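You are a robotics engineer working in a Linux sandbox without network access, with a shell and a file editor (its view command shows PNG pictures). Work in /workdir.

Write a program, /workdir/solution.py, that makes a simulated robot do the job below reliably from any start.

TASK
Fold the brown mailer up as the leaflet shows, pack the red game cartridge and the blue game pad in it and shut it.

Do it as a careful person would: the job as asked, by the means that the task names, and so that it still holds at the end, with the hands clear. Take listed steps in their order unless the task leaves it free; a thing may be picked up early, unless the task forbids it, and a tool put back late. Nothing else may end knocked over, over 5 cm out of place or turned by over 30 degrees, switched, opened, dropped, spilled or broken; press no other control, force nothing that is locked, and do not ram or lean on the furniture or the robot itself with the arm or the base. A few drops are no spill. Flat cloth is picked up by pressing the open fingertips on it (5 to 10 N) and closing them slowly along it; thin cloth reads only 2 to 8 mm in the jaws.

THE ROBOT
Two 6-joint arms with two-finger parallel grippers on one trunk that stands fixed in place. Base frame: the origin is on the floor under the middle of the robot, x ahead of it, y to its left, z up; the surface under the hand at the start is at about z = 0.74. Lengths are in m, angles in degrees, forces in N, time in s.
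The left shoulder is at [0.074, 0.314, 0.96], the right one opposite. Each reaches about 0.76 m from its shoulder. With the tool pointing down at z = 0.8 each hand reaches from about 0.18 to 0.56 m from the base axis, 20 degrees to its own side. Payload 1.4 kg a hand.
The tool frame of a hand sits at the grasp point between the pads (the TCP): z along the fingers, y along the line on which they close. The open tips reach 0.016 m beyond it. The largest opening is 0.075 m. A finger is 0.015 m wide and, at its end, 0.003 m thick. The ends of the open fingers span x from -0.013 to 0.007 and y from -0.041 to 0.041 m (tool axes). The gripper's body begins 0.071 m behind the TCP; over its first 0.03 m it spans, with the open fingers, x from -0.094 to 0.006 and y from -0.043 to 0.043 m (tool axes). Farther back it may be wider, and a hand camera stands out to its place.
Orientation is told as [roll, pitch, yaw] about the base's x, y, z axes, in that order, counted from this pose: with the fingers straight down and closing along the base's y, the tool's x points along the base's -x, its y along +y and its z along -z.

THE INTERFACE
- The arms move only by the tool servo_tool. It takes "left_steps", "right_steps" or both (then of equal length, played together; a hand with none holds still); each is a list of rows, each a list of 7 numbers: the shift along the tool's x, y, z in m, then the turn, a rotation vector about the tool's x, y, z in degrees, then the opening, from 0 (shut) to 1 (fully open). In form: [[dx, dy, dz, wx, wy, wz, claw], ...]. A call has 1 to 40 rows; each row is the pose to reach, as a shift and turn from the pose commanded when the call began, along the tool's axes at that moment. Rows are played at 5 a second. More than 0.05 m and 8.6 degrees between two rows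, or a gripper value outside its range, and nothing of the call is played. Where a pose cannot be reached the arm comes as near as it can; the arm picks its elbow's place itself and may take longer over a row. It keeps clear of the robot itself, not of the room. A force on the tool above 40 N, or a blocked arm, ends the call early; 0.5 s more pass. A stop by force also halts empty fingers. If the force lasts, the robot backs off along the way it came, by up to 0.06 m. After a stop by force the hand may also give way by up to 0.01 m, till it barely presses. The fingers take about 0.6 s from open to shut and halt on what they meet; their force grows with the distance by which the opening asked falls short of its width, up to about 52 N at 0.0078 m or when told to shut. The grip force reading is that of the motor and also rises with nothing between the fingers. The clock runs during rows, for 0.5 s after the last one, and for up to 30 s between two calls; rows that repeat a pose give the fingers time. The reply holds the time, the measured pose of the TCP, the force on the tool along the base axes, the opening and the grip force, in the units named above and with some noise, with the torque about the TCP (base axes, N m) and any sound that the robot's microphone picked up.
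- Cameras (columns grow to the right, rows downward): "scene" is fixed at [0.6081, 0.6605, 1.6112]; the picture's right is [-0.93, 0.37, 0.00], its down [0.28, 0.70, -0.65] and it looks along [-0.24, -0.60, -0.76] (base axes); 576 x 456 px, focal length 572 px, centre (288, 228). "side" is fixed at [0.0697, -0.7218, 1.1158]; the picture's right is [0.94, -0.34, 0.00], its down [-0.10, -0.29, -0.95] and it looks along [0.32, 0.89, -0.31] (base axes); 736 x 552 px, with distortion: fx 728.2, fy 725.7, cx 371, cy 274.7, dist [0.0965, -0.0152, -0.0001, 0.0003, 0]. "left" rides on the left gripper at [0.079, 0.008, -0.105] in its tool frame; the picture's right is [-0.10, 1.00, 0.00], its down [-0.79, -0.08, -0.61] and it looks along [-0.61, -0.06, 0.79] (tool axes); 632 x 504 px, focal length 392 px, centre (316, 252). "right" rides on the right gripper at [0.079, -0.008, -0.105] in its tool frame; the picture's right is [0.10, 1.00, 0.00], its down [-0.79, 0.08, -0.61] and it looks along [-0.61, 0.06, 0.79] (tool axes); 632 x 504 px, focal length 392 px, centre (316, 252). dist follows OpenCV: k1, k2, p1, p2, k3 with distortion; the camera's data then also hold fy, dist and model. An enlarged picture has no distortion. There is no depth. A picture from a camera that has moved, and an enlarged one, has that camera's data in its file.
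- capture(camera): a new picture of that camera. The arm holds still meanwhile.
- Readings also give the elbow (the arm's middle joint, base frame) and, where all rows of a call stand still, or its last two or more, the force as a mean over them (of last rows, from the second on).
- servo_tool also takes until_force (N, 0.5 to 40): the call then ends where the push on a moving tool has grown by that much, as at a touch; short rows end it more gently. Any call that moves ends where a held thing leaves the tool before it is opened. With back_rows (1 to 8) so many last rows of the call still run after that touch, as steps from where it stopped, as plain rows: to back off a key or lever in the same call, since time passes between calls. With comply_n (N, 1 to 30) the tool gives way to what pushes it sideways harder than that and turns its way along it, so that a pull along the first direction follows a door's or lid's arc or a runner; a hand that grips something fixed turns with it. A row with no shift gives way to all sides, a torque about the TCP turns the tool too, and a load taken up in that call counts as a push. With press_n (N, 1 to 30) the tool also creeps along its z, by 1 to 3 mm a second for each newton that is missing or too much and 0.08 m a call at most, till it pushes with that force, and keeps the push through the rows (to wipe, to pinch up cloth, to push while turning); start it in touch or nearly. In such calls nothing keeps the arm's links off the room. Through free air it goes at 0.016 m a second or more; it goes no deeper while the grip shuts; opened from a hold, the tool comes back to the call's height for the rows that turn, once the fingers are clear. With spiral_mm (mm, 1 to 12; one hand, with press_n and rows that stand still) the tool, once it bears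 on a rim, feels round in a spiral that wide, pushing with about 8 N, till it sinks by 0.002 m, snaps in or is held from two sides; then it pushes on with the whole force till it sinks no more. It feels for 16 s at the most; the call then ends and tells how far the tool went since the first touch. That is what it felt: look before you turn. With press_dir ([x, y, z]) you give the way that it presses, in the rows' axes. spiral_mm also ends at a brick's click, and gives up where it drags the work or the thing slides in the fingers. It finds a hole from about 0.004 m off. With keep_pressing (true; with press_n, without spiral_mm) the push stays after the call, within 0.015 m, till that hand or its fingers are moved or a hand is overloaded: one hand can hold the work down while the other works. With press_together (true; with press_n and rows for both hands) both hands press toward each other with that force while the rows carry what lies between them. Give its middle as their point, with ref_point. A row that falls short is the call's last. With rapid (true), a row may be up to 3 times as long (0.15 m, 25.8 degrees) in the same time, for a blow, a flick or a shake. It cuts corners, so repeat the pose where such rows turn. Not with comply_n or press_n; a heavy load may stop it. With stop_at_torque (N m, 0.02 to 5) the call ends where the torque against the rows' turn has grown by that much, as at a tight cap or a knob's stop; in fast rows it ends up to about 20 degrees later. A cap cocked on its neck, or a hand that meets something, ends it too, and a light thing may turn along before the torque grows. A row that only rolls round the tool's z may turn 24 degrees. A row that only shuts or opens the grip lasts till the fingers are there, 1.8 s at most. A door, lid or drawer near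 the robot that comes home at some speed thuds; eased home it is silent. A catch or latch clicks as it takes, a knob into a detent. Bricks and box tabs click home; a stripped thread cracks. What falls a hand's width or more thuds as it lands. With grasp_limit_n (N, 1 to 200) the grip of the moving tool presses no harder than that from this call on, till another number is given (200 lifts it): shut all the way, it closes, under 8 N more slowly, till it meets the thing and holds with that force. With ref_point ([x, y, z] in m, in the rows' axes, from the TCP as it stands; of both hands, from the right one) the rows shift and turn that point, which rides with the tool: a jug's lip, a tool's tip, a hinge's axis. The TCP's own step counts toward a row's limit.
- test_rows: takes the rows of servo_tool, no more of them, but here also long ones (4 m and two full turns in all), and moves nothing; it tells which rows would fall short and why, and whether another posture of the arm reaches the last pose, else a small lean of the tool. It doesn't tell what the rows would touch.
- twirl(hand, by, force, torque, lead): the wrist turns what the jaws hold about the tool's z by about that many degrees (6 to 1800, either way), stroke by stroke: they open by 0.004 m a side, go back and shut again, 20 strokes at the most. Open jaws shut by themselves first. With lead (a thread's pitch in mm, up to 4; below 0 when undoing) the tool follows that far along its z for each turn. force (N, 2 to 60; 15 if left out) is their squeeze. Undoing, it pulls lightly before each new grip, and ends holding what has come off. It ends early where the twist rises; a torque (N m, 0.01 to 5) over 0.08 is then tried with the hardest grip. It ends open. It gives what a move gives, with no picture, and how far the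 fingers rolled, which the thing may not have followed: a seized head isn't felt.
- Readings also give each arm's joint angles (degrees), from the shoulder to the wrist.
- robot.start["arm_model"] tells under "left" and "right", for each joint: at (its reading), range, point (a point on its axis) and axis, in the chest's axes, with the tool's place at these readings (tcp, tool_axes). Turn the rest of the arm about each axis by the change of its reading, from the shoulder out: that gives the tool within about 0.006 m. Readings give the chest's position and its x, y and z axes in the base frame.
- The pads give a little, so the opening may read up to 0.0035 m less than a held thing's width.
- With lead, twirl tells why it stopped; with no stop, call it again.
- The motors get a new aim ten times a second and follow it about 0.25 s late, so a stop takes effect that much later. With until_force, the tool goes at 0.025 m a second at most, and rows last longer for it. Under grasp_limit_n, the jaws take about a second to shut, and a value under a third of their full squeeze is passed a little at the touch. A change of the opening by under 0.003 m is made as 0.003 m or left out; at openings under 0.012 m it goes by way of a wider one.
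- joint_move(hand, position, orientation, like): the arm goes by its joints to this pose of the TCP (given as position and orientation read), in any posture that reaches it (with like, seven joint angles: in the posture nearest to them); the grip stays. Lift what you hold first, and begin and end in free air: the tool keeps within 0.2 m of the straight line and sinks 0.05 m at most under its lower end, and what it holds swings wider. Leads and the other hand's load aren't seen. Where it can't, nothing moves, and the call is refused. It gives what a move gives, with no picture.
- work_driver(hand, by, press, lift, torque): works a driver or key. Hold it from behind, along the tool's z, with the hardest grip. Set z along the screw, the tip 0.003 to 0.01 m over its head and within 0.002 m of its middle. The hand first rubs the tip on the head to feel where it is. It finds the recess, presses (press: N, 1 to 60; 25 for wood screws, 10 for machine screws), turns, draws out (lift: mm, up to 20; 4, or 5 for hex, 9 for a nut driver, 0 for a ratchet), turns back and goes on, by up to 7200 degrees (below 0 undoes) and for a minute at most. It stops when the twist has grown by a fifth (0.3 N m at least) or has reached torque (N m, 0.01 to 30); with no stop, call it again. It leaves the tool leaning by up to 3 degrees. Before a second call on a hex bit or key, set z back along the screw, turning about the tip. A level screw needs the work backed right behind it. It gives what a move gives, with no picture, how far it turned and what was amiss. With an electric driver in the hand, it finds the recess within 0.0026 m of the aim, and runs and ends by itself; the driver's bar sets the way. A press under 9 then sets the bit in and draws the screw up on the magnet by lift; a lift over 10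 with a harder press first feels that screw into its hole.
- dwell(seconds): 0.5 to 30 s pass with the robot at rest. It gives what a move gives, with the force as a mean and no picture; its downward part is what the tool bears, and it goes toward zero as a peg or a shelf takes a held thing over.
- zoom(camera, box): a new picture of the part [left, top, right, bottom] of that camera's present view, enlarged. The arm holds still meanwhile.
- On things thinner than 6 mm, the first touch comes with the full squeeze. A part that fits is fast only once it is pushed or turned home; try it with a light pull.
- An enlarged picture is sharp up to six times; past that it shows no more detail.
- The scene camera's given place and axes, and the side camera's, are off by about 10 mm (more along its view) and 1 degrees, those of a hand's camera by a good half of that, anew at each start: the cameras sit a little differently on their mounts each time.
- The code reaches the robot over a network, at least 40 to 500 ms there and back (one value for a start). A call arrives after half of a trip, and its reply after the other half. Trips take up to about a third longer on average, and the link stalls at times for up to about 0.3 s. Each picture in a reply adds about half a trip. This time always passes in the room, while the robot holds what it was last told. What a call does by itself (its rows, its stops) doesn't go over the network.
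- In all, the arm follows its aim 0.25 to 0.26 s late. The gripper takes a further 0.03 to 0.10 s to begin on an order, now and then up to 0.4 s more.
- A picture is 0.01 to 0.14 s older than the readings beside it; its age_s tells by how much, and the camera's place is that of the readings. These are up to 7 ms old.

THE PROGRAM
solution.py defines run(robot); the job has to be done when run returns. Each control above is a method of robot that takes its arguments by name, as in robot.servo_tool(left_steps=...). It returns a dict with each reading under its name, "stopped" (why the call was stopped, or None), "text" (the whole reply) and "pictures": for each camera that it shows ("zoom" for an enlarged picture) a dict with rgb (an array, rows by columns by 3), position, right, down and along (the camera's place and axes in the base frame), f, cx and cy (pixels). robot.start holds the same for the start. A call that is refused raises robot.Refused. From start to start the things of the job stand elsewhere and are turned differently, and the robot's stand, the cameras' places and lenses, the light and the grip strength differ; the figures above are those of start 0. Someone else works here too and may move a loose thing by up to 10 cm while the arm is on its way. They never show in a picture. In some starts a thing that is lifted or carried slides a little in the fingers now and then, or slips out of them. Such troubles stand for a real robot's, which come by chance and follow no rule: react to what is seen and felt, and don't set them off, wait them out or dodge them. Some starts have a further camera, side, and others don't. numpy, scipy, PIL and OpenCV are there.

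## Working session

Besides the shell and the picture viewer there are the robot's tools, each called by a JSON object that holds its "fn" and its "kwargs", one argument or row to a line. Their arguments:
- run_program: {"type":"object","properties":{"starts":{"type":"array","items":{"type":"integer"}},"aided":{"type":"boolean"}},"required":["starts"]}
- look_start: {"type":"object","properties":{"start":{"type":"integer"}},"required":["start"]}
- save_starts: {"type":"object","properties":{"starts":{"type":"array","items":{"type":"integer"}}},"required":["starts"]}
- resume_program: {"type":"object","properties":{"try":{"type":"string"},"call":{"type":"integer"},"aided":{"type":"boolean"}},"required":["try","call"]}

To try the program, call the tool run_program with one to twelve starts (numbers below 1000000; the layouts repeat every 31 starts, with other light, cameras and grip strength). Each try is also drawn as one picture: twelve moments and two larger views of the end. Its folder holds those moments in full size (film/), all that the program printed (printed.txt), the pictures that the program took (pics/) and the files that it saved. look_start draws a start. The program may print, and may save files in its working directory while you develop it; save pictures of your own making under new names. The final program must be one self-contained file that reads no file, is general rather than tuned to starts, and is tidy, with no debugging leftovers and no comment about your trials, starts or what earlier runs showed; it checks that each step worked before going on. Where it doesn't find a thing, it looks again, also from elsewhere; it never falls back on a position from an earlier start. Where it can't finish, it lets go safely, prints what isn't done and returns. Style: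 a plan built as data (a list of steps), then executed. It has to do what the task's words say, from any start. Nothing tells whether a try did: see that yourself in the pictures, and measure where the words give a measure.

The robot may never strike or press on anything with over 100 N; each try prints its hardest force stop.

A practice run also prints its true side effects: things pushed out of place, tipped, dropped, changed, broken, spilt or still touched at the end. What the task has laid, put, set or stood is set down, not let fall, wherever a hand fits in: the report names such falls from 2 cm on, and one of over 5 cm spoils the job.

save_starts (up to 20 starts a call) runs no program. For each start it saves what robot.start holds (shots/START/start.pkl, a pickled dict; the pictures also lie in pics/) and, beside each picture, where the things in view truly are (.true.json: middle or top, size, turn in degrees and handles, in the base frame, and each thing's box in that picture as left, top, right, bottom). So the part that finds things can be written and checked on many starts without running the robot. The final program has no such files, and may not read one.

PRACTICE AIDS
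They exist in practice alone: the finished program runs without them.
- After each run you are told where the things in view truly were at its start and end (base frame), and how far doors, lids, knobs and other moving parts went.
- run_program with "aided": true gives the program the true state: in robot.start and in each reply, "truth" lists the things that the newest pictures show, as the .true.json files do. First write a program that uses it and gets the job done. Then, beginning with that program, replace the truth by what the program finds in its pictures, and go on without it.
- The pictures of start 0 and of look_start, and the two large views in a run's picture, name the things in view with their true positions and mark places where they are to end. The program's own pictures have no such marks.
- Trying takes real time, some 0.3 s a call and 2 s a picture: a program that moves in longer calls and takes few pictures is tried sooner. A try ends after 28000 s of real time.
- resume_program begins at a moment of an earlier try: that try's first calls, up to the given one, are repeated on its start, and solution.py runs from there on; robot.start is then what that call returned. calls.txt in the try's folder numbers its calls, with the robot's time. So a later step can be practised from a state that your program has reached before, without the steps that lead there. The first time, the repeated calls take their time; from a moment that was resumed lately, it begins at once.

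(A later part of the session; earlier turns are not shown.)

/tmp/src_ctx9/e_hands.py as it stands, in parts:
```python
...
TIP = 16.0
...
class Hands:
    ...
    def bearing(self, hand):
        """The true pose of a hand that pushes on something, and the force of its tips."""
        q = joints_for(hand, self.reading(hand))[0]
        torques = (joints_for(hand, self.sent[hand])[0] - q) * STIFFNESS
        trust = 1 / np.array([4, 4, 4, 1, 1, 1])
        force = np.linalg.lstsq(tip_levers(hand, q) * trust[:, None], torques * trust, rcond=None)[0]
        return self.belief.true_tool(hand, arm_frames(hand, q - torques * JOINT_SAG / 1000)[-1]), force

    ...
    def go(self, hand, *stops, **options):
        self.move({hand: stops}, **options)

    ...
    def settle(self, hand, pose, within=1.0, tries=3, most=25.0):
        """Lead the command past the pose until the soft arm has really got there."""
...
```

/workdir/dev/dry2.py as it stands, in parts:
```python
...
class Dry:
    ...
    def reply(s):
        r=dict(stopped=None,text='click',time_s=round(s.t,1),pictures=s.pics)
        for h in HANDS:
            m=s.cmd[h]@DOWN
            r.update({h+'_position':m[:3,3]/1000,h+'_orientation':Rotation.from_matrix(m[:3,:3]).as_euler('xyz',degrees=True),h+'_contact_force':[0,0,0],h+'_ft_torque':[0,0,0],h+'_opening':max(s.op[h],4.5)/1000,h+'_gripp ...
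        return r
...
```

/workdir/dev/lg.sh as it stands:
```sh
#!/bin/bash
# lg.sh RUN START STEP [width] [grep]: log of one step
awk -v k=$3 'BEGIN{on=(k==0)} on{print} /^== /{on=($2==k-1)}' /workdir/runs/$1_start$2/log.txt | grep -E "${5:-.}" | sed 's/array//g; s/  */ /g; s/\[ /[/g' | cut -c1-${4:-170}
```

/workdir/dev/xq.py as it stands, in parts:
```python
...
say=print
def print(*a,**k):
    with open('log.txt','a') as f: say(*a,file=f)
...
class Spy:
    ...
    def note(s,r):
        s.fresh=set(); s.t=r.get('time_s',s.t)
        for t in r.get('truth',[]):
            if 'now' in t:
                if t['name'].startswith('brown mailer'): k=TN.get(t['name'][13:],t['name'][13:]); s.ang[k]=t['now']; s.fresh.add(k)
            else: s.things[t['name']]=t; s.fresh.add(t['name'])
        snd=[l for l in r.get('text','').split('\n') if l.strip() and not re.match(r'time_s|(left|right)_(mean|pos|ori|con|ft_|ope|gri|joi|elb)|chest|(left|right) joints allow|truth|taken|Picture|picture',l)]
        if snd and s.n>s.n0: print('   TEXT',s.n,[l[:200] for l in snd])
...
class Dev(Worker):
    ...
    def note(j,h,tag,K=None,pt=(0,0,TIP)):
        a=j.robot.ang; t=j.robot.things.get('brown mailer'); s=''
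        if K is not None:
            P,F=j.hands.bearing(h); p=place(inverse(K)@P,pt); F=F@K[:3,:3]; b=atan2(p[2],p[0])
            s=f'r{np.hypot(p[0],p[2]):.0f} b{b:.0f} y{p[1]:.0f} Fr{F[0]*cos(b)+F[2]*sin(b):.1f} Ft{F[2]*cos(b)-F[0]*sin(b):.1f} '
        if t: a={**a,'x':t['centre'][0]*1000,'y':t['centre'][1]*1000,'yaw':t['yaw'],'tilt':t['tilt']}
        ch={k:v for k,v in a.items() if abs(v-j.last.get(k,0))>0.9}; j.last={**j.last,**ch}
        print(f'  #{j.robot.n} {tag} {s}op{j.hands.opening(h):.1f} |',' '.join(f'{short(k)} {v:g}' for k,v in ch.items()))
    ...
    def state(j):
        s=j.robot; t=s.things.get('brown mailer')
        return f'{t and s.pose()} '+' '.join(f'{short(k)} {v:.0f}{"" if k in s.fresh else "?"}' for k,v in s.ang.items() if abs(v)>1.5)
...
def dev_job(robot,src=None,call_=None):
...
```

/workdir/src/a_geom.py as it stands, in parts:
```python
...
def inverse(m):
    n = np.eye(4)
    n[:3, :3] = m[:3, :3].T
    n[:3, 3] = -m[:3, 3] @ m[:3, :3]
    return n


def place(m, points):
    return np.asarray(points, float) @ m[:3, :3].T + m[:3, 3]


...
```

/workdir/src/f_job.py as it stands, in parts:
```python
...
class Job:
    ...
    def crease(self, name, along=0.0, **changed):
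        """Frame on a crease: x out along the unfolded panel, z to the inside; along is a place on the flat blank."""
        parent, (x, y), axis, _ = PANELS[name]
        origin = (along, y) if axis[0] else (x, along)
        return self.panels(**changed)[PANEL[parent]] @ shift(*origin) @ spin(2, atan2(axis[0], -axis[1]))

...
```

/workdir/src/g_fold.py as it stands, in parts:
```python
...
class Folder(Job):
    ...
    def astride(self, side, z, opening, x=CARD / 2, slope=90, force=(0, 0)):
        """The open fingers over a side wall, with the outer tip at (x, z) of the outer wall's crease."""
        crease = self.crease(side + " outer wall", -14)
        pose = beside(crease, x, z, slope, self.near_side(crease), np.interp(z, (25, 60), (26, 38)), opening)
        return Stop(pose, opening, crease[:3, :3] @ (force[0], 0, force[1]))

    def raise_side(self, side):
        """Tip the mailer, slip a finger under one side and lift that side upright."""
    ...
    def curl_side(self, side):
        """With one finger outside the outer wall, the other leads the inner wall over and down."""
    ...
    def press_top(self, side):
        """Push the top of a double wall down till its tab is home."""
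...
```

```bash
cd /workdir; for s in 0 7 13; do grep '^==' runs/049_start$s/log.txt | cut -c1-200; done; cat dev/ed.py; cat dev/mk.py; cat run.sh
```

```text
== 0 find the mailer ck19 t=38 cpu=5 [307.  98. -77.]  edge 165.0
== 1 clear the cartridge away ck35 t=61 cpu=6 [307.  98. -77.]  
== 2 clear the pad away ck52 t=93 cpu=8 [307.  98. -77.]  
== 3 lay the blank across ck76 t=150 cpu=12 [374.   4.  -2.]  
== 4 lift the flap's edge ck101 t=198 cpu=14 [374.   4.  -2.] fla 29 
== 5 raise the front wall ck158 t=307 cpu=22 [375.  11.  -3.] fro 62 fla 29 
== 6 bend the front wall upright ck172 t=348 cpu=24 [377.  11.  -3.] Rfroear -24 fro 90 Lfroear -24 fla 29? 
== 7 raise the back wall ck192 t=398 cpu=26 [377.  10.  -3.] Rfroear -24? fro 90 bac 46 Lfroear -24 fla 29 
== 8 turn the mailer to the robot ck204 t=420 cpu=28 [387.   5. -91.] Rfroear -24 fro 90 bac 44 Lfroear -24 fla 29? 
== 9 bend the back wall upright ck221 t=468 cpu=30 [394.  -2. -87.] Rfroear -24? fro 90 bac 73 Lfroear -24 fla 29 
== 10 fold the right front ear in ck242 t=504 cpu=32 [394.  -1. -86.] Rfroear 76 fro 89 bac 72 Lfroear -8 fla 29? 
== 11 fold the right back ear in ck272 t=562 cpu=39 [392.  -2. -87.] Rfroear 76 fro 89? Rbacear 73 bac 88 Lfroear -16 fla 29? 
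== 12 fold the right side ck304 t=639 cpu=43 [390.  -2. -87.] Rfroear 89 Rinnwal 107 Rwaltop 70 Routwal 90 fro 84 Rbacear 89 bac 88 Lfroear -16 fla 29 
== 13 fold the left front ear in ck333 t=688 cpu=47 [389.  -3. -88.] Rfroear 90 Rinnwal 110 Rwaltop 70 Routwal 90 fro 89 Rbacear 90 bac 84 Lfroear 84 fla 29? 
== 14 fold the left back ear in ck349 t=718 cpu=49 [389.  -3. -87.] Rfroear 90 Rinnwal 111 Rwaltop 69 Routwal 90 fro 89 Rbacear 90 bac 83 Lfroear 84 Lbacear 70 fla 29? 
== 0 find the mailer ck21 t=50 cpu=6 [480. -96.  96.]  edge 218.0
== 1 clear the cartridge away ck43 t=85 cpu=8 [480. -96.  96.]  
== 2 clear the pad away ck60 t=120 cpu=9 [480. -96.  96.]  
== 3 lay the blank across ck86 t=184 cpu=13 [363.  13. 179.]  
== 4 lift the flap's edge ck109 t=234 cpu=15 [363.  12. 179.] fla 29 
== 5 raise the front wall ck134 t=289 cpu=17 [363.  11. 178.] fla 29 fro 64 
== 6 bend the front wall upright ck153 t=341 cpu=19 [366.  10. 179.] fla 29? Lfroear -24 fro 90 Rfroear -24 
== 7 raise the back wall ck177 t=402 cpu=21 [366.  11. 179.] bac 46 fla 29 Lfroear -24 fro 89 Rfroear -24? 
== 8 turn the mailer to the robot ck189 t=429 cpu=22 [374.  17. -88.] bac 43 fla 29? Lfroear -24 fro 90 Rfroear -24 
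== 9 bend the back wall upright ck205 t=478 cpu=25 [382.   9. -84.] bac 71 lid -5 fla 22 Lfroear -24 fro 90 Rfroear -24 
== 10 fold the right front ear in ck222 t=513 cpu=26 [385.  11. -83.] bac 70 lid -5? fla 22? Lfroear -9 fro 89 Rfroear 84 
== 11 fold the right back ear in ck248 t=573 cpu=33 [382.  12. -85.] Lwin 3 bac 89 lid -3 fla 22? Lfroear -18 Rbacear 82 fro 89? Rfroear 84 
== 12 fold the right side ck282 t=660 cpu=39 [381.  12. -84.] bac 89 lid -3 fla 22 Lfroear -18 Rbacear 89 fro 87 Rinnwal 107 Rwaltop 70 Routwal 90 Rfroear 89 
== 13 fold the left front ear in ck305 t=711 cpu=43 [381.  12. -84.] bac 80 lid -3? fla 22? Lfroear 77 Rbacear 90 fro 91 Rinnwal 111 Rwaltop 69 Routwal 90 Rfroear 90 
== 14 fold the left back ear in ck320 t=743 cpu=44 [380.  11. -84.] Lbacear 86 bac 80 lid -5? fla 22? Lfroear 77 Rbacear 90 fro 91 Rinnwal 112 Rwaltop 68 Routwal 90 Rfroear 90 
== 0 find the mailer ck19 t=40 cpu=5 [485.  96. -84.]  edge 274.0
== 1 clear the cartridge away ck36 t=66 cpu=7 [485.  96. -84.]  
== 2 clear the pad away ck53 t=89 cpu=7 [485.  96. -84.]  
== 3 lay the blank across ck83 t=154 cpu=12 [359.  -5.   0.]  
== 4 lift the flap's edge ck108 t=201 cpu=14 [359.  -4.   0.] fla 32 
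== 5 raise the front wall ck136 t=252 cpu=16 [359.  -3.   0.] fro 64 fla 32 
== 6 bend the front wall upright ck151 t=294 cpu=17 [361.   0.   0.] Rfroear -24 fro 90 Lfroear -24 fla 32? 
== 7 raise the back wall ck172 t=348 cpu=20 [361.   0.   0.] Rfroear -24? fro 90 Lfroear -24 bac 45 fla 32 
== 8 turn the mailer to the robot ck184 t=371 cpu=21 [376.   3. -91.] Rfroear -23 fro 89 Lfroear -23 bac 43 fla 32 
== 9 bend the back wall upright ck199 t=410 cpu=23 [385.  -7. -86.] Rfroear -23? fro 89 Lfroear -24 bac 72 fla 31 
== 10 fold the right front ear in ck226 t=452 cpu=26 [385.  -4. -85.] Rfroear 80 fro 89 Lfroear -8 bac 70 fla 31? 
== 11 fold the right back ear in ck252 t=505 cpu=32 [382.  -3. -86.] Rfroear 80 fro 89? Rbacear 76 Lfroear -16 bac 88 fla 32? 
== 12 fold the right side ck278 t=564 cpu=34 [379.  -3. -86.] Rfroear 89 Rinnwal 86 Rwaltop 93 Routwal 90 fro 89? Rbacear 89 Lfroear -16? bac 88 fla 32? 
== 13 fold the left front ear in ck308 t=618 cpu=41 [379.  -4. -86.] Rfroear 89 Rinnwal 87 Rwaltop 93 Routwal 90 fro 90 Rbacear 89 Lfroear 82 bac 88 fla 32? 
== 14 fold the left back ear in ck324 t=650 cpu=43 [378.  -4. -86.] Rfroear 89 Rinnwal 87 Rwaltop 94 Routwal 90 fro 90 Rbacear 89 Lfroear 79 bac 89? Lbacear 69 fla 32? 
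def sub(p,*pairs):
    s=open(p).read()
    for a,b in zip(pairs[::2],pairs[1::2]):
        assert s.count(a)==1,(p,a,s.count(a)); s=s.replace(a,b)
    open(p,'w').write(s)
def cut(p,a,b,new):
    s=open(p).read(); i=s.index(a); j=s.index(b,i) if b else len(s); open(p,'w').write(s[:i]+new+s[j:])
#!/usr/bin/env python3
"""mk.py [extra dev files]: src/*.py + extras -> solution.py"""
import sys,glob,re,py_compile
parts=sorted(glob.glob('/workdir/src/[a-y]_*.py'))+(['/workdir/dev/'+f for f in sys.argv[1:]] if sys.argv[1:] else glob.glob('/workdir/src/z_*.py'))
out='\n\n'.join(re.sub(r'^from ([a-z]_\w+|xp|xq|x\w+lib) import \*\n+','',open(f).read(),flags=re.M) for f in parts)
if not sys.argv[1:]: out=''.join(l for l in out.splitlines(True) if not l.rstrip().endswith('# dev'))
open('/workdir/solution.py','w').write(out); py_compile.compile('/workdir/solution.py',doraise=True); print(len(out.splitlines()),'lines')
#!/bin/bash
PYTHONPATH=$PYTHONPATH:/workdir/dev:/workdir/src exec python3 "$@"
```

```bash
cd /workdir; cat > dev/y3.py <<'E'
from xq import *
def run(robot):
    j=dev_job(robot,'049_start7',248); j.teach=True; side='right'; hands=j.hands
    j.raise_side(side); j.curl_side(side)
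    z=18
    hands.go(side, j.astride(side, z, 27))
    hands.settle(side, j.astride(side, z, 27).pose, 1.5)
    K=j.crease('right outer wall',-14)
    def N(t): j.note(side,t+f' tips {place(inverse(K)@hands.bearing(side)[0],(0,0,TIP))} F {hands.bearing(side)[1]@K[:3,:3]} g {hands.reply["right_gripper_force"]}')
    N('down')
    hands.go(side, *[j.astride(side, z, o) for o in (20, 20, 20, 16.5, 16.5, 16.5, 13)], pace=2, rest=2); N('13')
    hands.go(side, j.astride(side, z, 9.5), pace=2, rest=5); N('9.5')
    for f in (4,8,12,18):
        if hands.clicks: break
        hands.go(side, j.astride(side, z-4, 9.5, force=(0,-f)), pace=3, rest=3); N(f'push {f}')
    hands.go(side, j.astride(side, 14, 9.5), pace=8); N('relax')
    hands.go(side, j.astride(side, 14, 16, 3.5), j.astride(side, 14, 22, 6), pace=2, rest=0)
    hands.go(side, j.astride(side, 80, 22, 6), rest=0); N('up')
    j.press_top(side)
    print(j.state()); say(open('log.txt').read())
E
python3 dev/mk.py xq.py y3.py
```

```text
2037 lines
```

{"fn": "resume_program", "kwargs": {
  "try": "049_start7",
  "call": 248,
  "aided": true
}}

```text
start 7: the program ran to its end; ended at 640 s after 25 calls; force stops 0; side effects: post box back is still touched; post box lid is still touched; post box left dust is still touched; post box left back ear is still touched; picture: runs/053_start7/film.png
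truly, at the start (base frame, m): brown mailer middle [0.48, -0.096, 0.741], turned 96.0 degrees; red game cartridge middle [0.491, 0.301, 0.748], turned -23.0 degrees; brown mailer inside top [0.476, -0.097, 0.743], turned 96.0 degrees; blue game pad middle [0.412, -0.279, 0.748], turned -128.0 degrees; brown mailer left back ear middle [0.415, -0.205, 0.741], turned to 0.0 degrees (shut 90.0, open 0.0); brown mailer left lid wing middle [0.337, -0.206, 0.741], turned to 0.0 degrees (shut 90.0, open 0.0); brown mailer left outer wall middle [0.493, -0.208, 0.741], turned to -0.0 degrees (shut 90.0, open 0.0); brown mailer left wall top middle [0.496, -0.24, 0.741], turned to -0.0 degrees (shut 90.0, open 0.0); brown mailer left inner wall middle [0.5, -0.271, 0.741], turned to -0.0 degrees (shut 90.0, open 0.0); brown mailer back wall middle [0.403, -0.105, 0.741], turned to -0.0 degrees (shut 90.0, open 0.0); brown mailer lid middle [0.327, -0.113, 0.741], turned to -0.0 degrees (shut 90.0, open 0.0); brown mailer tuck flap middle [0.255, -0.121, 0.741], turned to -0.0 degrees (shut 90.0, open 0.0); brown mailer left front ear middle [0.568, -0.188, 0.741], turned to -0.0 degrees (shut 90.0, open 0.0); brown mailer right lid wing middle [0.316, -0.021, 0.741], turned to 0.0 degrees (shut 90.0, open 0.0); brown mailer right back ear middle [0.393, -0.004, 0.741], turned to 0.0 degrees (shut 90.0, open 0.0); brown mailer front wall middle [0.557, -0.088, 0.741], turned to 0.0 degrees (shut 90.0, open 0.0)
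truly, at the end (base frame, m): brown mailer middle [0.381, 0.012, 0.742], turned -84.0 degrees; red game cartridge middle [0.494, 0.346, 0.748], turned -89.0 degrees; brown mailer inside top [0.385, 0.013, 0.743], turned -84.0 degrees; blue game pad middle [0.383, -0.372, 0.748], turned -88.0 degrees; brown mailer left back ear middle [0.42, 0.118, 0.769], turned to 0.3 degrees (shut 90.0, open 0.0); brown mailer left lid wing middle [0.425, 0.11, 0.847], turned to 2.0 degrees (shut 90.0, open 0.0); brown mailer right wall top middle [0.389, -0.067, 0.8], turned to 87.7 degrees (shut 90.0, open 0.0); brown mailer right front ear middle [0.361, -0.07, 0.77], turned to 89.4 degrees (shut 90.0, open 0.0); brown mailer right inner wall middle [0.389, -0.064, 0.772], turned to 91.6 degrees (shut 90.0, open 0.0); brown mailer right outer wall middle [0.389, -0.071, 0.771], turned to 89.5 degrees (shut 90.0, open 0.0); brown mailer right lid wing middle [0.444, -0.075, 0.847], turned to 0.4 degrees (shut 90.0, open 0.0); brown mailer left outer wall middle [0.37, 0.124, 0.742], turned to 0.9 degrees (shut 90.0, open 0.0); brown mailer back wall middle [0.431, 0.017, 0.771], turned to 88.5 degrees (shut 90.0, open 0.0); brown mailer right back ear middle [0.417, -0.065, 0.77], turned to 89.4 degrees (shut 90.0, open 0.0); brown mailer lid middle [0.435, 0.018, 0.847], turned to -2.7 degrees (shut 90.0, open 0.0); brown mailer left wall top middle [0.367, 0.156, 0.743], turned to 1.2 degrees (shut 90.0, open 0.0)
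truly, parts that move: brown mailer left back ear turns from 90 (shut) to 0 (open) degrees: 0 at the start, -11.1 to 1.5 on the way, 0.3 at the end; brown mailer left lid wing turns from 90 (shut) to 0 (open) degrees: 0 at the start, 0 to 2.9 on the way, 2 at the end; brown mailer left outer wall turns from 90 (shut) to 0 (open) degrees: -0 at the start, -0 to 8.5 on the way, 0.9 at the end; brown mailer left wall top turns from 90 (shut) to 0 (open) degrees: -0 at the start, -0 to 6.3 on the way, 1.2 at the end; brown mailer left inner wall turns from 90 (shut) to 0 (open) degrees: -0 at the start, -0 to 0.6 on the way, 0.6 at the end; brown mailer back wall turns from 90 (shut) to 0 (open) degrees: -0 at the start, -0.1 to 126.3 on the way, 88.5 at the end; brown mailer lid turns from 90 (shut) to 0 (open) degrees: -0 at the start, -16.1 to 12.4 on the way, -2.7 at the end; brown mailer tuck flap turns from 90 (shut) to 0 (open) degrees: -0 at the start, -0 to 59.8 on the way, 22.1 at the end
  see#251 r q0.86 d[-0.8 -0.9 -0.1] e[ 1.6 -8.9 -0.5] Lfroear -12>-12~1.6(-17.7)!
  #252 tipped r153 b12 y0 Fr-0.4 Ft-0.3 op0.0 | Lwin 2.5 Loutwal 3.1 Lwaltop 6.3 bac 88.3 lid -3.2 fla 22.1 Lfroear -17.8 Rbacear 82.2 fro 88.6 Rfroear 83.5 x 384 y 13 yaw -84 til 10
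  #254 lifted r100 b28 y2 Fr-0.4 Ft0.6 op0.0 | Loutwal 1.1 Lwaltop 1.3 Rinnwal 9.2 Rwaltop 10.2 Routwal 22.5 x 383 y 12 yaw -85 til 0
  #255 sweep 62 r99 b61 y2 Fr0.3 Ft0.7 op0.0 | Lbacear 1.1 Rbacear 85.8 Rinnwal 6.6 Rwaltop 7.7 Routwal 56.4 Rfroear 85.1 x 382
  #256 sweep 92 r99 b90 y-0 Fr-1.5 Ft1.5 op0.0 | Rbacear 89.1 Rinnwal 5.5 Rwaltop 6.4 Routwal 86.6 Rfroear 89
  #257 curled r41 b109 y2 Fr-4.9 Ft2.4 op25.4 | fro 87.4 Rinnwal 45.4 Rwaltop 99.2 Routwal 90.1 x 383 yaw -84
  #261 down tips [-14.6   4.2  19.6] F [-0.6 -0.1 -4.7] g 1.5 op25.9 | Lbacear 0.2 Rinnwal 59.2 Rfroear 89.9
   TEXT 262 ['stopped in row 16 (right hand): the held thing left the tool; the commanded pose is now the measured one']
  #263 13 tips [-5.9 -0.1 17.8] F [0.2 0.  0.2] g 0.1 op12.2 | Rinnwal 108.3 Rwaltop 69.8 x 382
  #264 9.5 tips [-6.2  0.3 18.2] F [0.3 0.1 0.1] g 3.3 op10.8 | 
  #265 push 4 tips [-6.1 -3.7 11.2] F [ 0.7  0.1 -2.7] g 20.9 op8.9 | Rinnwal 110.1
   TEXT 266 ['heard: click']
  #266 push 8 tips [-5.5 -8.3  5.5] F [ 1.4 -0.6 -3.7] g 0.6 op10.0 | fro 82.5 Rinnwal 100.2 Rwaltop 80.2
  #267 relax tips [-5.1 -5.9  7.5] F [ 1.2 -0.5  3.5] g 43.3 op8.6 | fro 87 x 381
  #269 up tips [-5.8  0.1 79.1] F [ 0.4 -0.3  0.7] g 0.2 op22.4 | fro 88.3 Rinnwal 98.6
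  #272 pressed op0.0 | Rinnwal 91.6 Rwaltop 87.7
[381.  12. -84.] Lwin 2 bac 88 lid -3 fla 22? Lfroear -18? Rbacear 89 fro 89? Rinnwal 92 Rwaltop 88 Routwal 90 Rfroear 89
```

```bash
cd /workdir; cat > dev/y3.py <<'E'
from xq import *
def run(robot):
    j=dev_job(robot,'049_start7',248); j.teach=True; side='right'; hands=j.hands
    j.raise_side(side); j.curl_side(side)
    z=20
    hands.go(side, j.astride(side, z, 27))
    hands.settle(side, j.astride(side, z, 27).pose, 1.5)
    K=j.crease('right outer wall',-14)
    def N(t): j.note(side,t+f' tips {place(inverse(K)@hands.bearing(side)[0],(0,0,TIP))} F {hands.bearing(side)[1]@K[:3,:3]} g {hands.reply["right_gripper_force"]} t {j.robot.t}')
    N('down')
    shut=lambda z,f=0: j.astride(side, z, 9.5, force=(0,-f))._replace(grip=0)
    hands.go(side, j.astride(side, z, 13), pace=3, rest=0); N('13')
    hands.go(side, shut(z), pace=10, rest=8, grasp_limit_n=5); N('5N')
    for f in (4,8,12,16):
        if hands.clicks: break
        hands.go(side, shut(z-4,f), pace=5, rest=2); N(f'push {f}')
    hands.go(side, j.astride(side, 14, 9.5)._replace(grip=0), pace=12); N('relax')
    hands.go(side, j.astride(side, 14, 16, 3.5), j.astride(side, 14, 22, 6), pace=2, rest=0, grasp_limit_n=200)
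    hands.go(side, j.astride(side, 80, 22, 6), rest=0); N('up')
    j.press_top(side)
    print(j.state()); say(''.join(open('log.txt').readlines()[5:]))
E
python3 dev/mk.py xq.py y3.py
```

```text
2038 lines
```

{"fn": "resume_program", "kwargs": {
  "try": "049_start7",
  "call": 248,
  "aided": true
}}

```text
start 7: the program ran to its end; ended at 637 s after 27 calls; force stops 0; side effects: post box back is still touched; post box lid is still touched; post box left dust is still touched; post box left back ear is still touched; picture: runs/054_start7/film.png
truly, at the start (base frame, m): brown mailer middle [0.48, -0.096, 0.741], turned 96.0 degrees; red game cartridge middle [0.491, 0.301, 0.748], turned -23.0 degrees; brown mailer inside top [0.476, -0.097, 0.743], turned 96.0 degrees; blue game pad middle [0.412, -0.279, 0.748], turned -128.0 degrees; brown mailer left back ear middle [0.415, -0.205, 0.741], turned to 0.0 degrees (shut 90.0, open 0.0); brown mailer left lid wing middle [0.337, -0.206, 0.741], turned to 0.0 degrees (shut 90.0, open 0.0); brown mailer left outer wall middle [0.493, -0.208, 0.741], turned to -0.0 degrees (shut 90.0, open 0.0); brown mailer left wall top middle [0.496, -0.24, 0.741], turned to -0.0 degrees (shut 90.0, open 0.0); brown mailer left inner wall middle [0.5, -0.271, 0.741], turned to -0.0 degrees (shut 90.0, open 0.0); brown mailer back wall middle [0.403, -0.105, 0.741], turned to -0.0 degrees (shut 90.0, open 0.0); brown mailer lid middle [0.327, -0.113, 0.741], turned to -0.0 degrees (shut 90.0, open 0.0); brown mailer tuck flap middle [0.255, -0.121, 0.741], turned to -0.0 degrees (shut 90.0, open 0.0); brown mailer left front ear middle [0.568, -0.188, 0.741], turned to -0.0 degrees (shut 90.0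, open 0.0); brown mailer right lid wing middle [0.316, -0.021, 0.741], turned to 0.0 degrees (shut 90.0, open 0.0); brown mailer right back ear middle [0.393, -0.004, 0.741], turned to 0.0 degrees (shut 90.0, open 0.0); brown mailer front wall middle [0.557, -0.088, 0.741], turned to 0.0 degrees (shut 90.0, open 0.0)
truly, at the end (base frame, m): brown mailer middle [0.382, 0.012, 0.742], turned -84.0 degrees; red game cartridge middle [0.494, 0.346, 0.748], turned -89.0 degrees; brown mailer inside top [0.386, 0.013, 0.743], turned -84.0 degrees; blue game pad middle [0.383, -0.372, 0.748], turned -88.0 degrees; brown mailer left back ear middle [0.421, 0.118, 0.769], turned to 0.6 degrees (shut 90.0, open 0.0); brown mailer left lid wing middle [0.426, 0.11, 0.847], turned to 2.3 degrees (shut 90.0, open 0.0); brown mailer right wall top middle [0.389, -0.068, 0.8], turned to 87.6 degrees (shut 90.0, open 0.0); brown mailer right front ear middle [0.361, -0.07, 0.77], turned to 89.4 degrees (shut 90.0, open 0.0); brown mailer right inner wall middle [0.389, -0.064, 0.772], turned to 91.7 degrees (shut 90.0, open 0.0); brown mailer right outer wall middle [0.39, -0.071, 0.771], turned to 89.5 degrees (shut 90.0, open 0.0); brown mailer right lid wing middle [0.445, -0.075, 0.847], turned to 0.4 degrees (shut 90.0, open 0.0); brown mailer left outer wall middle [0.371, 0.124, 0.742], turned to 0.9 degrees (shut 90.0, open 0.0); brown mailer back wall middle [0.431, 0.017, 0.771], turned to 88.5 degrees (shut 90.0, open 0.0); brown mailer right back ear middle [0.418, -0.065, 0.77], turned to 89.4 degrees (shut 90.0, open 0.0); brown mailer lid middle [0.436, 0.017, 0.847], turned to -3.0 degrees (shut 90.0, open 0.0); brown mailer left wall top middle [0.367, 0.156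, 0.743], turned to 1.2 degrees (shut 90.0, open 0.0)
truly, parts that move: brown mailer left back ear turns from 90 (shut) to 0 (open) degrees: 0 at the start, 0 to 1.1 on the way, 0.6 at the end; brown mailer left lid wing turns from 90 (shut) to 0 (open) degrees: 0 at the start, 0 to 2.7 on the way, 2.3 at the end; brown mailer left outer wall turns from 90 (shut) to 0 (open) degrees: -0 at the start, -0 to 3.1 on the way, 0.9 at the end; brown mailer left wall top turns from 90 (shut) to 0 (open) degrees: -0 at the start, -0 to 6.2 on the way, 1.2 at the end; brown mailer left inner wall turns from 90 (shut) to 0 (open) degrees: -0 at the start, -0 to 0.6 on the way, 0.6 at the end; brown mailer back wall turns from 90 (shut) to 0 (open) degrees: -0 at the start, -0 to 89 on the way, 88.5 at the end; brown mailer lid turns from 90 (shut) to 0 (open) degrees: -0 at the start, -3.3 to -0 on the way, -3 at the end; brown mailer tuck flap turns from 90 (shut) to 0 (open) degrees: -0 at the start, -0 to -0 on the way, -0 at the end
  #257 sweep 92 r100 b93 y-1 Fr-0.3 Ft0.9 op0.0 | Routwal 90.3
  #258 curled r41 b108 y3 Fr-4.5 Ft2.3 op27.3 | fro 87.5 Rinnwal 43.5 Rwaltop 99 x 383 yaw -84
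  #262 down tips [-15.5   3.6  20.1] F [ 0.2 -0.6 -2.5] g 0.4 t 606.2 op27.3 | Rinnwal 57.9
   TEXT 263 ['stopped in row 6 (right hand): the held thing left the tool; the commanded pose is now the measured one']
  #264 13 tips [-7.2  2.4 20.2] F [ 0.3 -0.5  0.7] g 3.5 t 613.0 op12.4 | Rinnwal 105.5 Rwaltop 70.3 x 382
  #265 5N tips [-6.2  2.7 20.1] F [ 0.5 -0.7  1. ] g 3.4 t 615.6 op12.4 | 
  #266 push 4 tips [-7.6  3.2 20.4] F [ 0.   0.6 -5.9] g 3.5 t 617.8 op12.4 | 
  #267 push 8 tips [-8.   2.7 16.4] F [ 0.7 -0.7 -7. ] g 3.0 t 619.9 op12.2 | 
   TEXT 268 ['heard: click']
  #268 push 12 tips [-6.5  0.9 11.2] F [ 1.2 -1.8 -7.7] g 5.1 t 621.9 op9.2 | fro 88.4 Rinnwal 98.9 Rwaltop 81.5
  #269 relax tips [-5.6 -0.9 11.1] F [ 0.9 -0.8  2.3] g 4.7 t 623.9 op9.5 | x 381
  #271 up tips [-5.5 -0.6 77.4] F [ 0.4 -0.7  1.7] g 0.0 t 628.3 op21.6 | Rinnwal 98
  #274 pressed op0.0 | Rinnwal 91.7 Rwaltop 87.6
[382.  12. -84.] Lwin 2 bac 88 lid -3 fla 22? Lfroear -18? Rbacear 89 fro 89? Rinnwal 92 Rwaltop 88 Routwal 90 Rfroear 89
```

```bash
cd /workdir; dev/lg.sh 049 7 9 200; dev/lg.sh 049 0 5 200 | head -50
```

```text
 see#192 l q0.95 d[0.9 0.7 -0.1] e[1.3 -6.6 -1.4]
 #196 bent op2.2 | Lbacear -11.1 Loutwal 8.4 Lwaltop 1.4 bac 126.1 lid -16.1 fla 16.9 x 387 y 8 yaw -81 til 10
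bend the back wall upright: there is no place to look from
 see#205 l q0.95 d[6.7 -8.2 3.9] e[-0. -6.8 -1.5] bac 75>70~0.8(70.7)
== 9 bend the back wall upright ck205 t=478 cpu=25 [382. 9. -84.] bac 71 lid -5 fla 22 Lfroear -24 fro 90 Rfroear -24 
 see#104 l q0.97 d[-0.9 0.7 -0.1] e[-10.3 2.1 0.4]
 see#111 r q1.0 d[-0.3 -1.2 -0.1] e[-10.6 1. 0.3]
 #113 seat r59 b-2 y-0 Fr-10.2 Ft-5.0 op29.6 | fla 29.1
 #114 lift r68 b124 y21 Fr0.1 Ft0.5 op28.8 | Rfroear 1.2 x 375 y 10 yaw -3
 #115 again r36 b13 y7 Fr-0.2 Ft0.2 op28.8 | y 9
 #116 sweep 23 r38 b59 y9 Fr1.0 Ft0.3 op28.8 | 
 #117 sweep 81 r45 b83 y2 Fr0.4 Ft0.0 op28.8 | 
 #118 sweep 105 r45 b105 y1 Fr-0.2 Ft0.4 op28.8 | 
 #119 sweep 112 r48 b112 y3 Fr-0.6 Ft1.1 op28.8 | 
 see#126 r q0.98 d[0.6 3.2 -0.7] e[-11. -0.8 0.5] fro 64>2~1.0(0.0)
 see#128 r q0.97 d[0.1 0. -0.2] e[-10.9 -0.8 0.4] fro 2>1~0.5(0.0)
raise the front wall: the front stands at 1 degrees
 see#132 r q0.99 d[-1.3 2.3 0.2] e[-12.3 1.4 0.6] fro 1>0~0.6(0.0)
 see#134 r q0.98 d[-0.2 0. -0.1] e[-12.4 1.5 0.5] fro 0>0~0.5(0.0)
 see#137 l q0.98 d[0.3 -0.1 0.1] e[-12.1 1.4 0.6]
 see#141 r q0.99 d[0.1 0.2 -0. ] e[-12. 1.6 0.6]
 #143 seat r58 b-1 y-1 Fr-10.1 Ft-5.0 op30.4 | 
 #144 lift r54 b123 y18 Fr3.4 Ft-1.6 op29.6 | fro 4.5 y 11
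 #145 again r55 b2 y0 Fr-3.9 Ft-0.0 op30.0 | 
 #146 sweep 23 r55 b19 y0 Fr-3.8 Ft4.3 op30.2 | fro 21.7
 #147 sweep 41 r54 b31 y0 Fr-5.4 Ft5.0 op30.4 | fro 33.7
 #148 sweep 53 r53 b46 y0 Fr-7.1 Ft5.1 op30.4 | fro 47.7
 #149 sweep 68 r48 b78 y1 Fr-0.7 Ft4.7 op30.0 | fro 77.4
 #150 sweep 100 r49 b106 y1 Fr0.6 Ft3.2 op30.0 | fro 105.6
 #151 sweep 112 r49 b112 y2 Fr-0.7 Ft4.2 op29.8 | fro 111
 see#158 r q0.99 d[0.3 1. -0.1] e[-11.6 0.6 0.5] fro 63>62~0.6(62.5)
== 5 raise the front wall ck158 t=307 cpu=22 [375. 11. -3.] fro 62 fla 29 
```

```bash
cd /workdir; for s in 0 2 6 7 13 16 23 27; do echo "--- $s"; for k in 4 5; do dev/lg.sh 049 $s $k 110 'seat|lift|again|sweep 23' | grep -v '^=='; done; done
```

```text
--- 0
 #89 seat r50 b-1 y-0 Fr-9.9 Ft-5.1 op31.3 | 
 #90 lift r50 b33 y-0 Fr-13.7 Ft6.1 op31.5 | fla 33
 #91 again r46 b2 y0 Fr-3.4 Ft-0.1 op30.7 | fla 12.1
 #92 sweep 23 r44 b23 y1 Fr-2.5 Ft3.8 op30.9 | fla 31.1
 #113 seat r59 b-2 y-0 Fr-10.2 Ft-5.0 op29.6 | fla 29.1
 #114 lift r68 b124 y21 Fr0.1 Ft0.5 op28.8 | Rfroear 1.2 x 375 y 10 yaw -3
 #115 again r36 b13 y7 Fr-0.2 Ft0.2 op28.8 | y 9
 #116 sweep 23 r38 b59 y9 Fr1.0 Ft0.3 op28.8 | 
 #143 seat r58 b-1 y-1 Fr-10.1 Ft-5.0 op30.4 | 
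 #144 lift r54 b123 y18 Fr3.4 Ft-1.6 op29.6 | fro 4.5 y 11
 #145 again r55 b2 y0 Fr-3.9 Ft-0.0 op30.0 | 
 #146 sweep 23 r55 b19 y0 Fr-3.8 Ft4.3 op30.2 | fro 21.7
--- 2
 #117 seat r50 b-4 y-1 Fr-9.5 Ft-4.1 op31.1 | Lwin 0.2 x 369 y 12 yaw -4
 #118 lift r50 b6 y1 Fr-13.0 Ft10.1 op31.5 | fla 11.2
 #119 again r51 b-4 y-2 Fr-3.3 Ft1.3 op30.4 | fla -0
 #120 sweep 23 r33 b19 y2 Fr1.7 Ft5.8 op30.4 | 
lift the flap's edge: the flap stands at 1 degrees
 #149 seat r52 b-3 y-4 Fr-9.5 Ft-5.0 op30.4 | 
 #150 lift r50 b4 y-1 Fr-12.9 Ft10.3 op31.1 | fla 9
 #151 again r51 b-3 y-2 Fr-3.2 Ft0.8 op30.1 | fla -0
 #152 sweep 23 r35 b14 y1 Fr1.3 Ft7.0 op30.1 | 
lift the flap's edge: the flap stands at 1 degrees
END FAILED lift the flap's edge: Trouble('the flap stands at 1 degrees') 4 [369. 12. -4.] 
--- 6
--- 7
 #97 seat r50 b0 y2 Fr-10.3 Ft-5.7 op30.8 | x 363 yaw 179
 #98 lift r51 b32 y1 Fr-14.1 Ft6.1 op31.3 | fla 31.1
 #99 again r48 b3 y2 Fr-3.9 Ft-0.8 op30.5 | fla 10.3
 #100 sweep 23 r46 b23 y2 Fr-3.7 Ft3.4 op30.5 | fla 29.6
 #119 seat r57 b-2 y2 Fr-9.8 Ft-4.8 op30.8 | fla 29.3
 #120 lift r56 b30 y3 Fr-13.3 Ft6.2 op31.3 | fro 31.1 y 11
 #121 again r53 b2 y-1 Fr-3.3 Ft0.2 op30.5 | fro 10.2
 #122 sweep 23 r51 b24 y-0 Fr-3.1 Ft3.4 op30.5 | fro 30.7
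--- 13
 #96 seat r50 b-1 y0 Fr-10.0 Ft-5.4 op30.9 | Lwin 0.6 til 0
 #97 lift r50 b26 y1 Fr-12.8 Ft7.1 op31.5 | fla 26
 #98 again r49 b2 y0 Fr-3.8 Ft-0.5 op30.6 | fla 7.5
 #99 sweep 23 r47 b20 y1 Fr-3.5 Ft4.1 op30.6 | fla 24.2
 #121 seat r57 b-0 y0 Fr-10.3 Ft-5.5 op30.6 | fla 31.6 y -4
 #122 lift r58 b29 y-1 Fr-13.5 Ft6.4 op31.2 | fro 28.9 y -3
 #123 again r53 b3 y-0 Fr-3.6 Ft-0.4 op30.0 | fro 9.6
 #124 sweep 23 r52 b22 y-1 Fr-3.1 Ft3.7 op30.3 | fro 27.4
--- 16
 #73 seat r51 b0 y1 Fr-10.3 Ft-5.5 op30.7 | x 368
 #74 lift r50 b28 y1 Fr-13.1 Ft6.9 op31.3 | fla 27.3
 #75 again r48 b3 y-0 Fr-4.0 Ft-0.7 op30.4 | fla 8.7
 #76 sweep 23 r47 b22 y-1 Fr-3.7 Ft3.7 op30.5 | fla 26.8
 #95 seat r58 b-1 y-0 Fr-10.3 Ft-5.3 op30.5 | fla 32.9
 #96 lift r57 b27 y1 Fr-13.4 Ft6.4 op31.0 | fro 28.5 y 15
 #97 again r54 b4 y2 Fr-4.1 Ft-1.2 op30.1 | fro 9.8
 #98 sweep 23 r53 b23 y2 Fr-3.8 Ft3.1 op30.2 | fro 28.4
--- 23
 #98 seat r51 b-1 y2 Fr-10.2 Ft-5.2 op30.9 | x 364 yaw 180
 #99 lift r51 b29 y1 Fr-13.6 Ft6.5 op31.5 | fla 29.8
 #100 again r48 b2 y0 Fr-3.7 Ft-0.2 op30.4 | fla 10.6
 #101 sweep 23 r46 b24 y-0 Fr-3.4 Ft3.2 op30.7 | fla 31.1
 #124 seat r58 b-1 y2 Fr-10.2 Ft-5.3 op29.8 | fla 34
 #125 lift r58 b28 y3 Fr-13.6 Ft6.2 op30.4 | fro 29.8
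 #126 again r55 b3 y1 Fr-4.4 Ft-1.2 op29.4 | fro 10 x 365
 #127 sweep 23 r54 b22 y2 Fr-3.9 Ft3.5 op29.6 | fro 28
--- 27
 #112 seat r51 b0 y2 Fr-10.3 Ft-5.4 op30.8 | Rwin 0.5 y -3
 #113 lift r51 b8 y1 Fr-13.6 Ft8.0 op31.3 | fla 8.9
 #114 again r52 b0 y8 Fr-3.8 Ft-0.2 op30.3 | fla 0
 #115 sweep 23 r31 b30 y4 Fr1.5 Ft3.7 op29.9 | 
lift the flap's edge: the flap stands at 1 degrees
 #145 seat r50 b-2 y6 Fr-9.4 Ft-5.1 op30.4 | 
 #146 lift r49 b6 y5 Fr-12.9 Ft8.1 op31.1 | fla 8.2
 #147 again r51 b-1 y10 Fr-3.3 Ft0.1 op30.1 | fla 0
 #148 sweep 23 r30 b24 y7 Fr2.4 Ft4.5 op29.9 | 
lift the flap's edge: the flap stands at 2 degrees
END FAILED lift the flap's edge: Trouble('the flap stands at 2 degrees') 4 [398. -3. -173.] 
```

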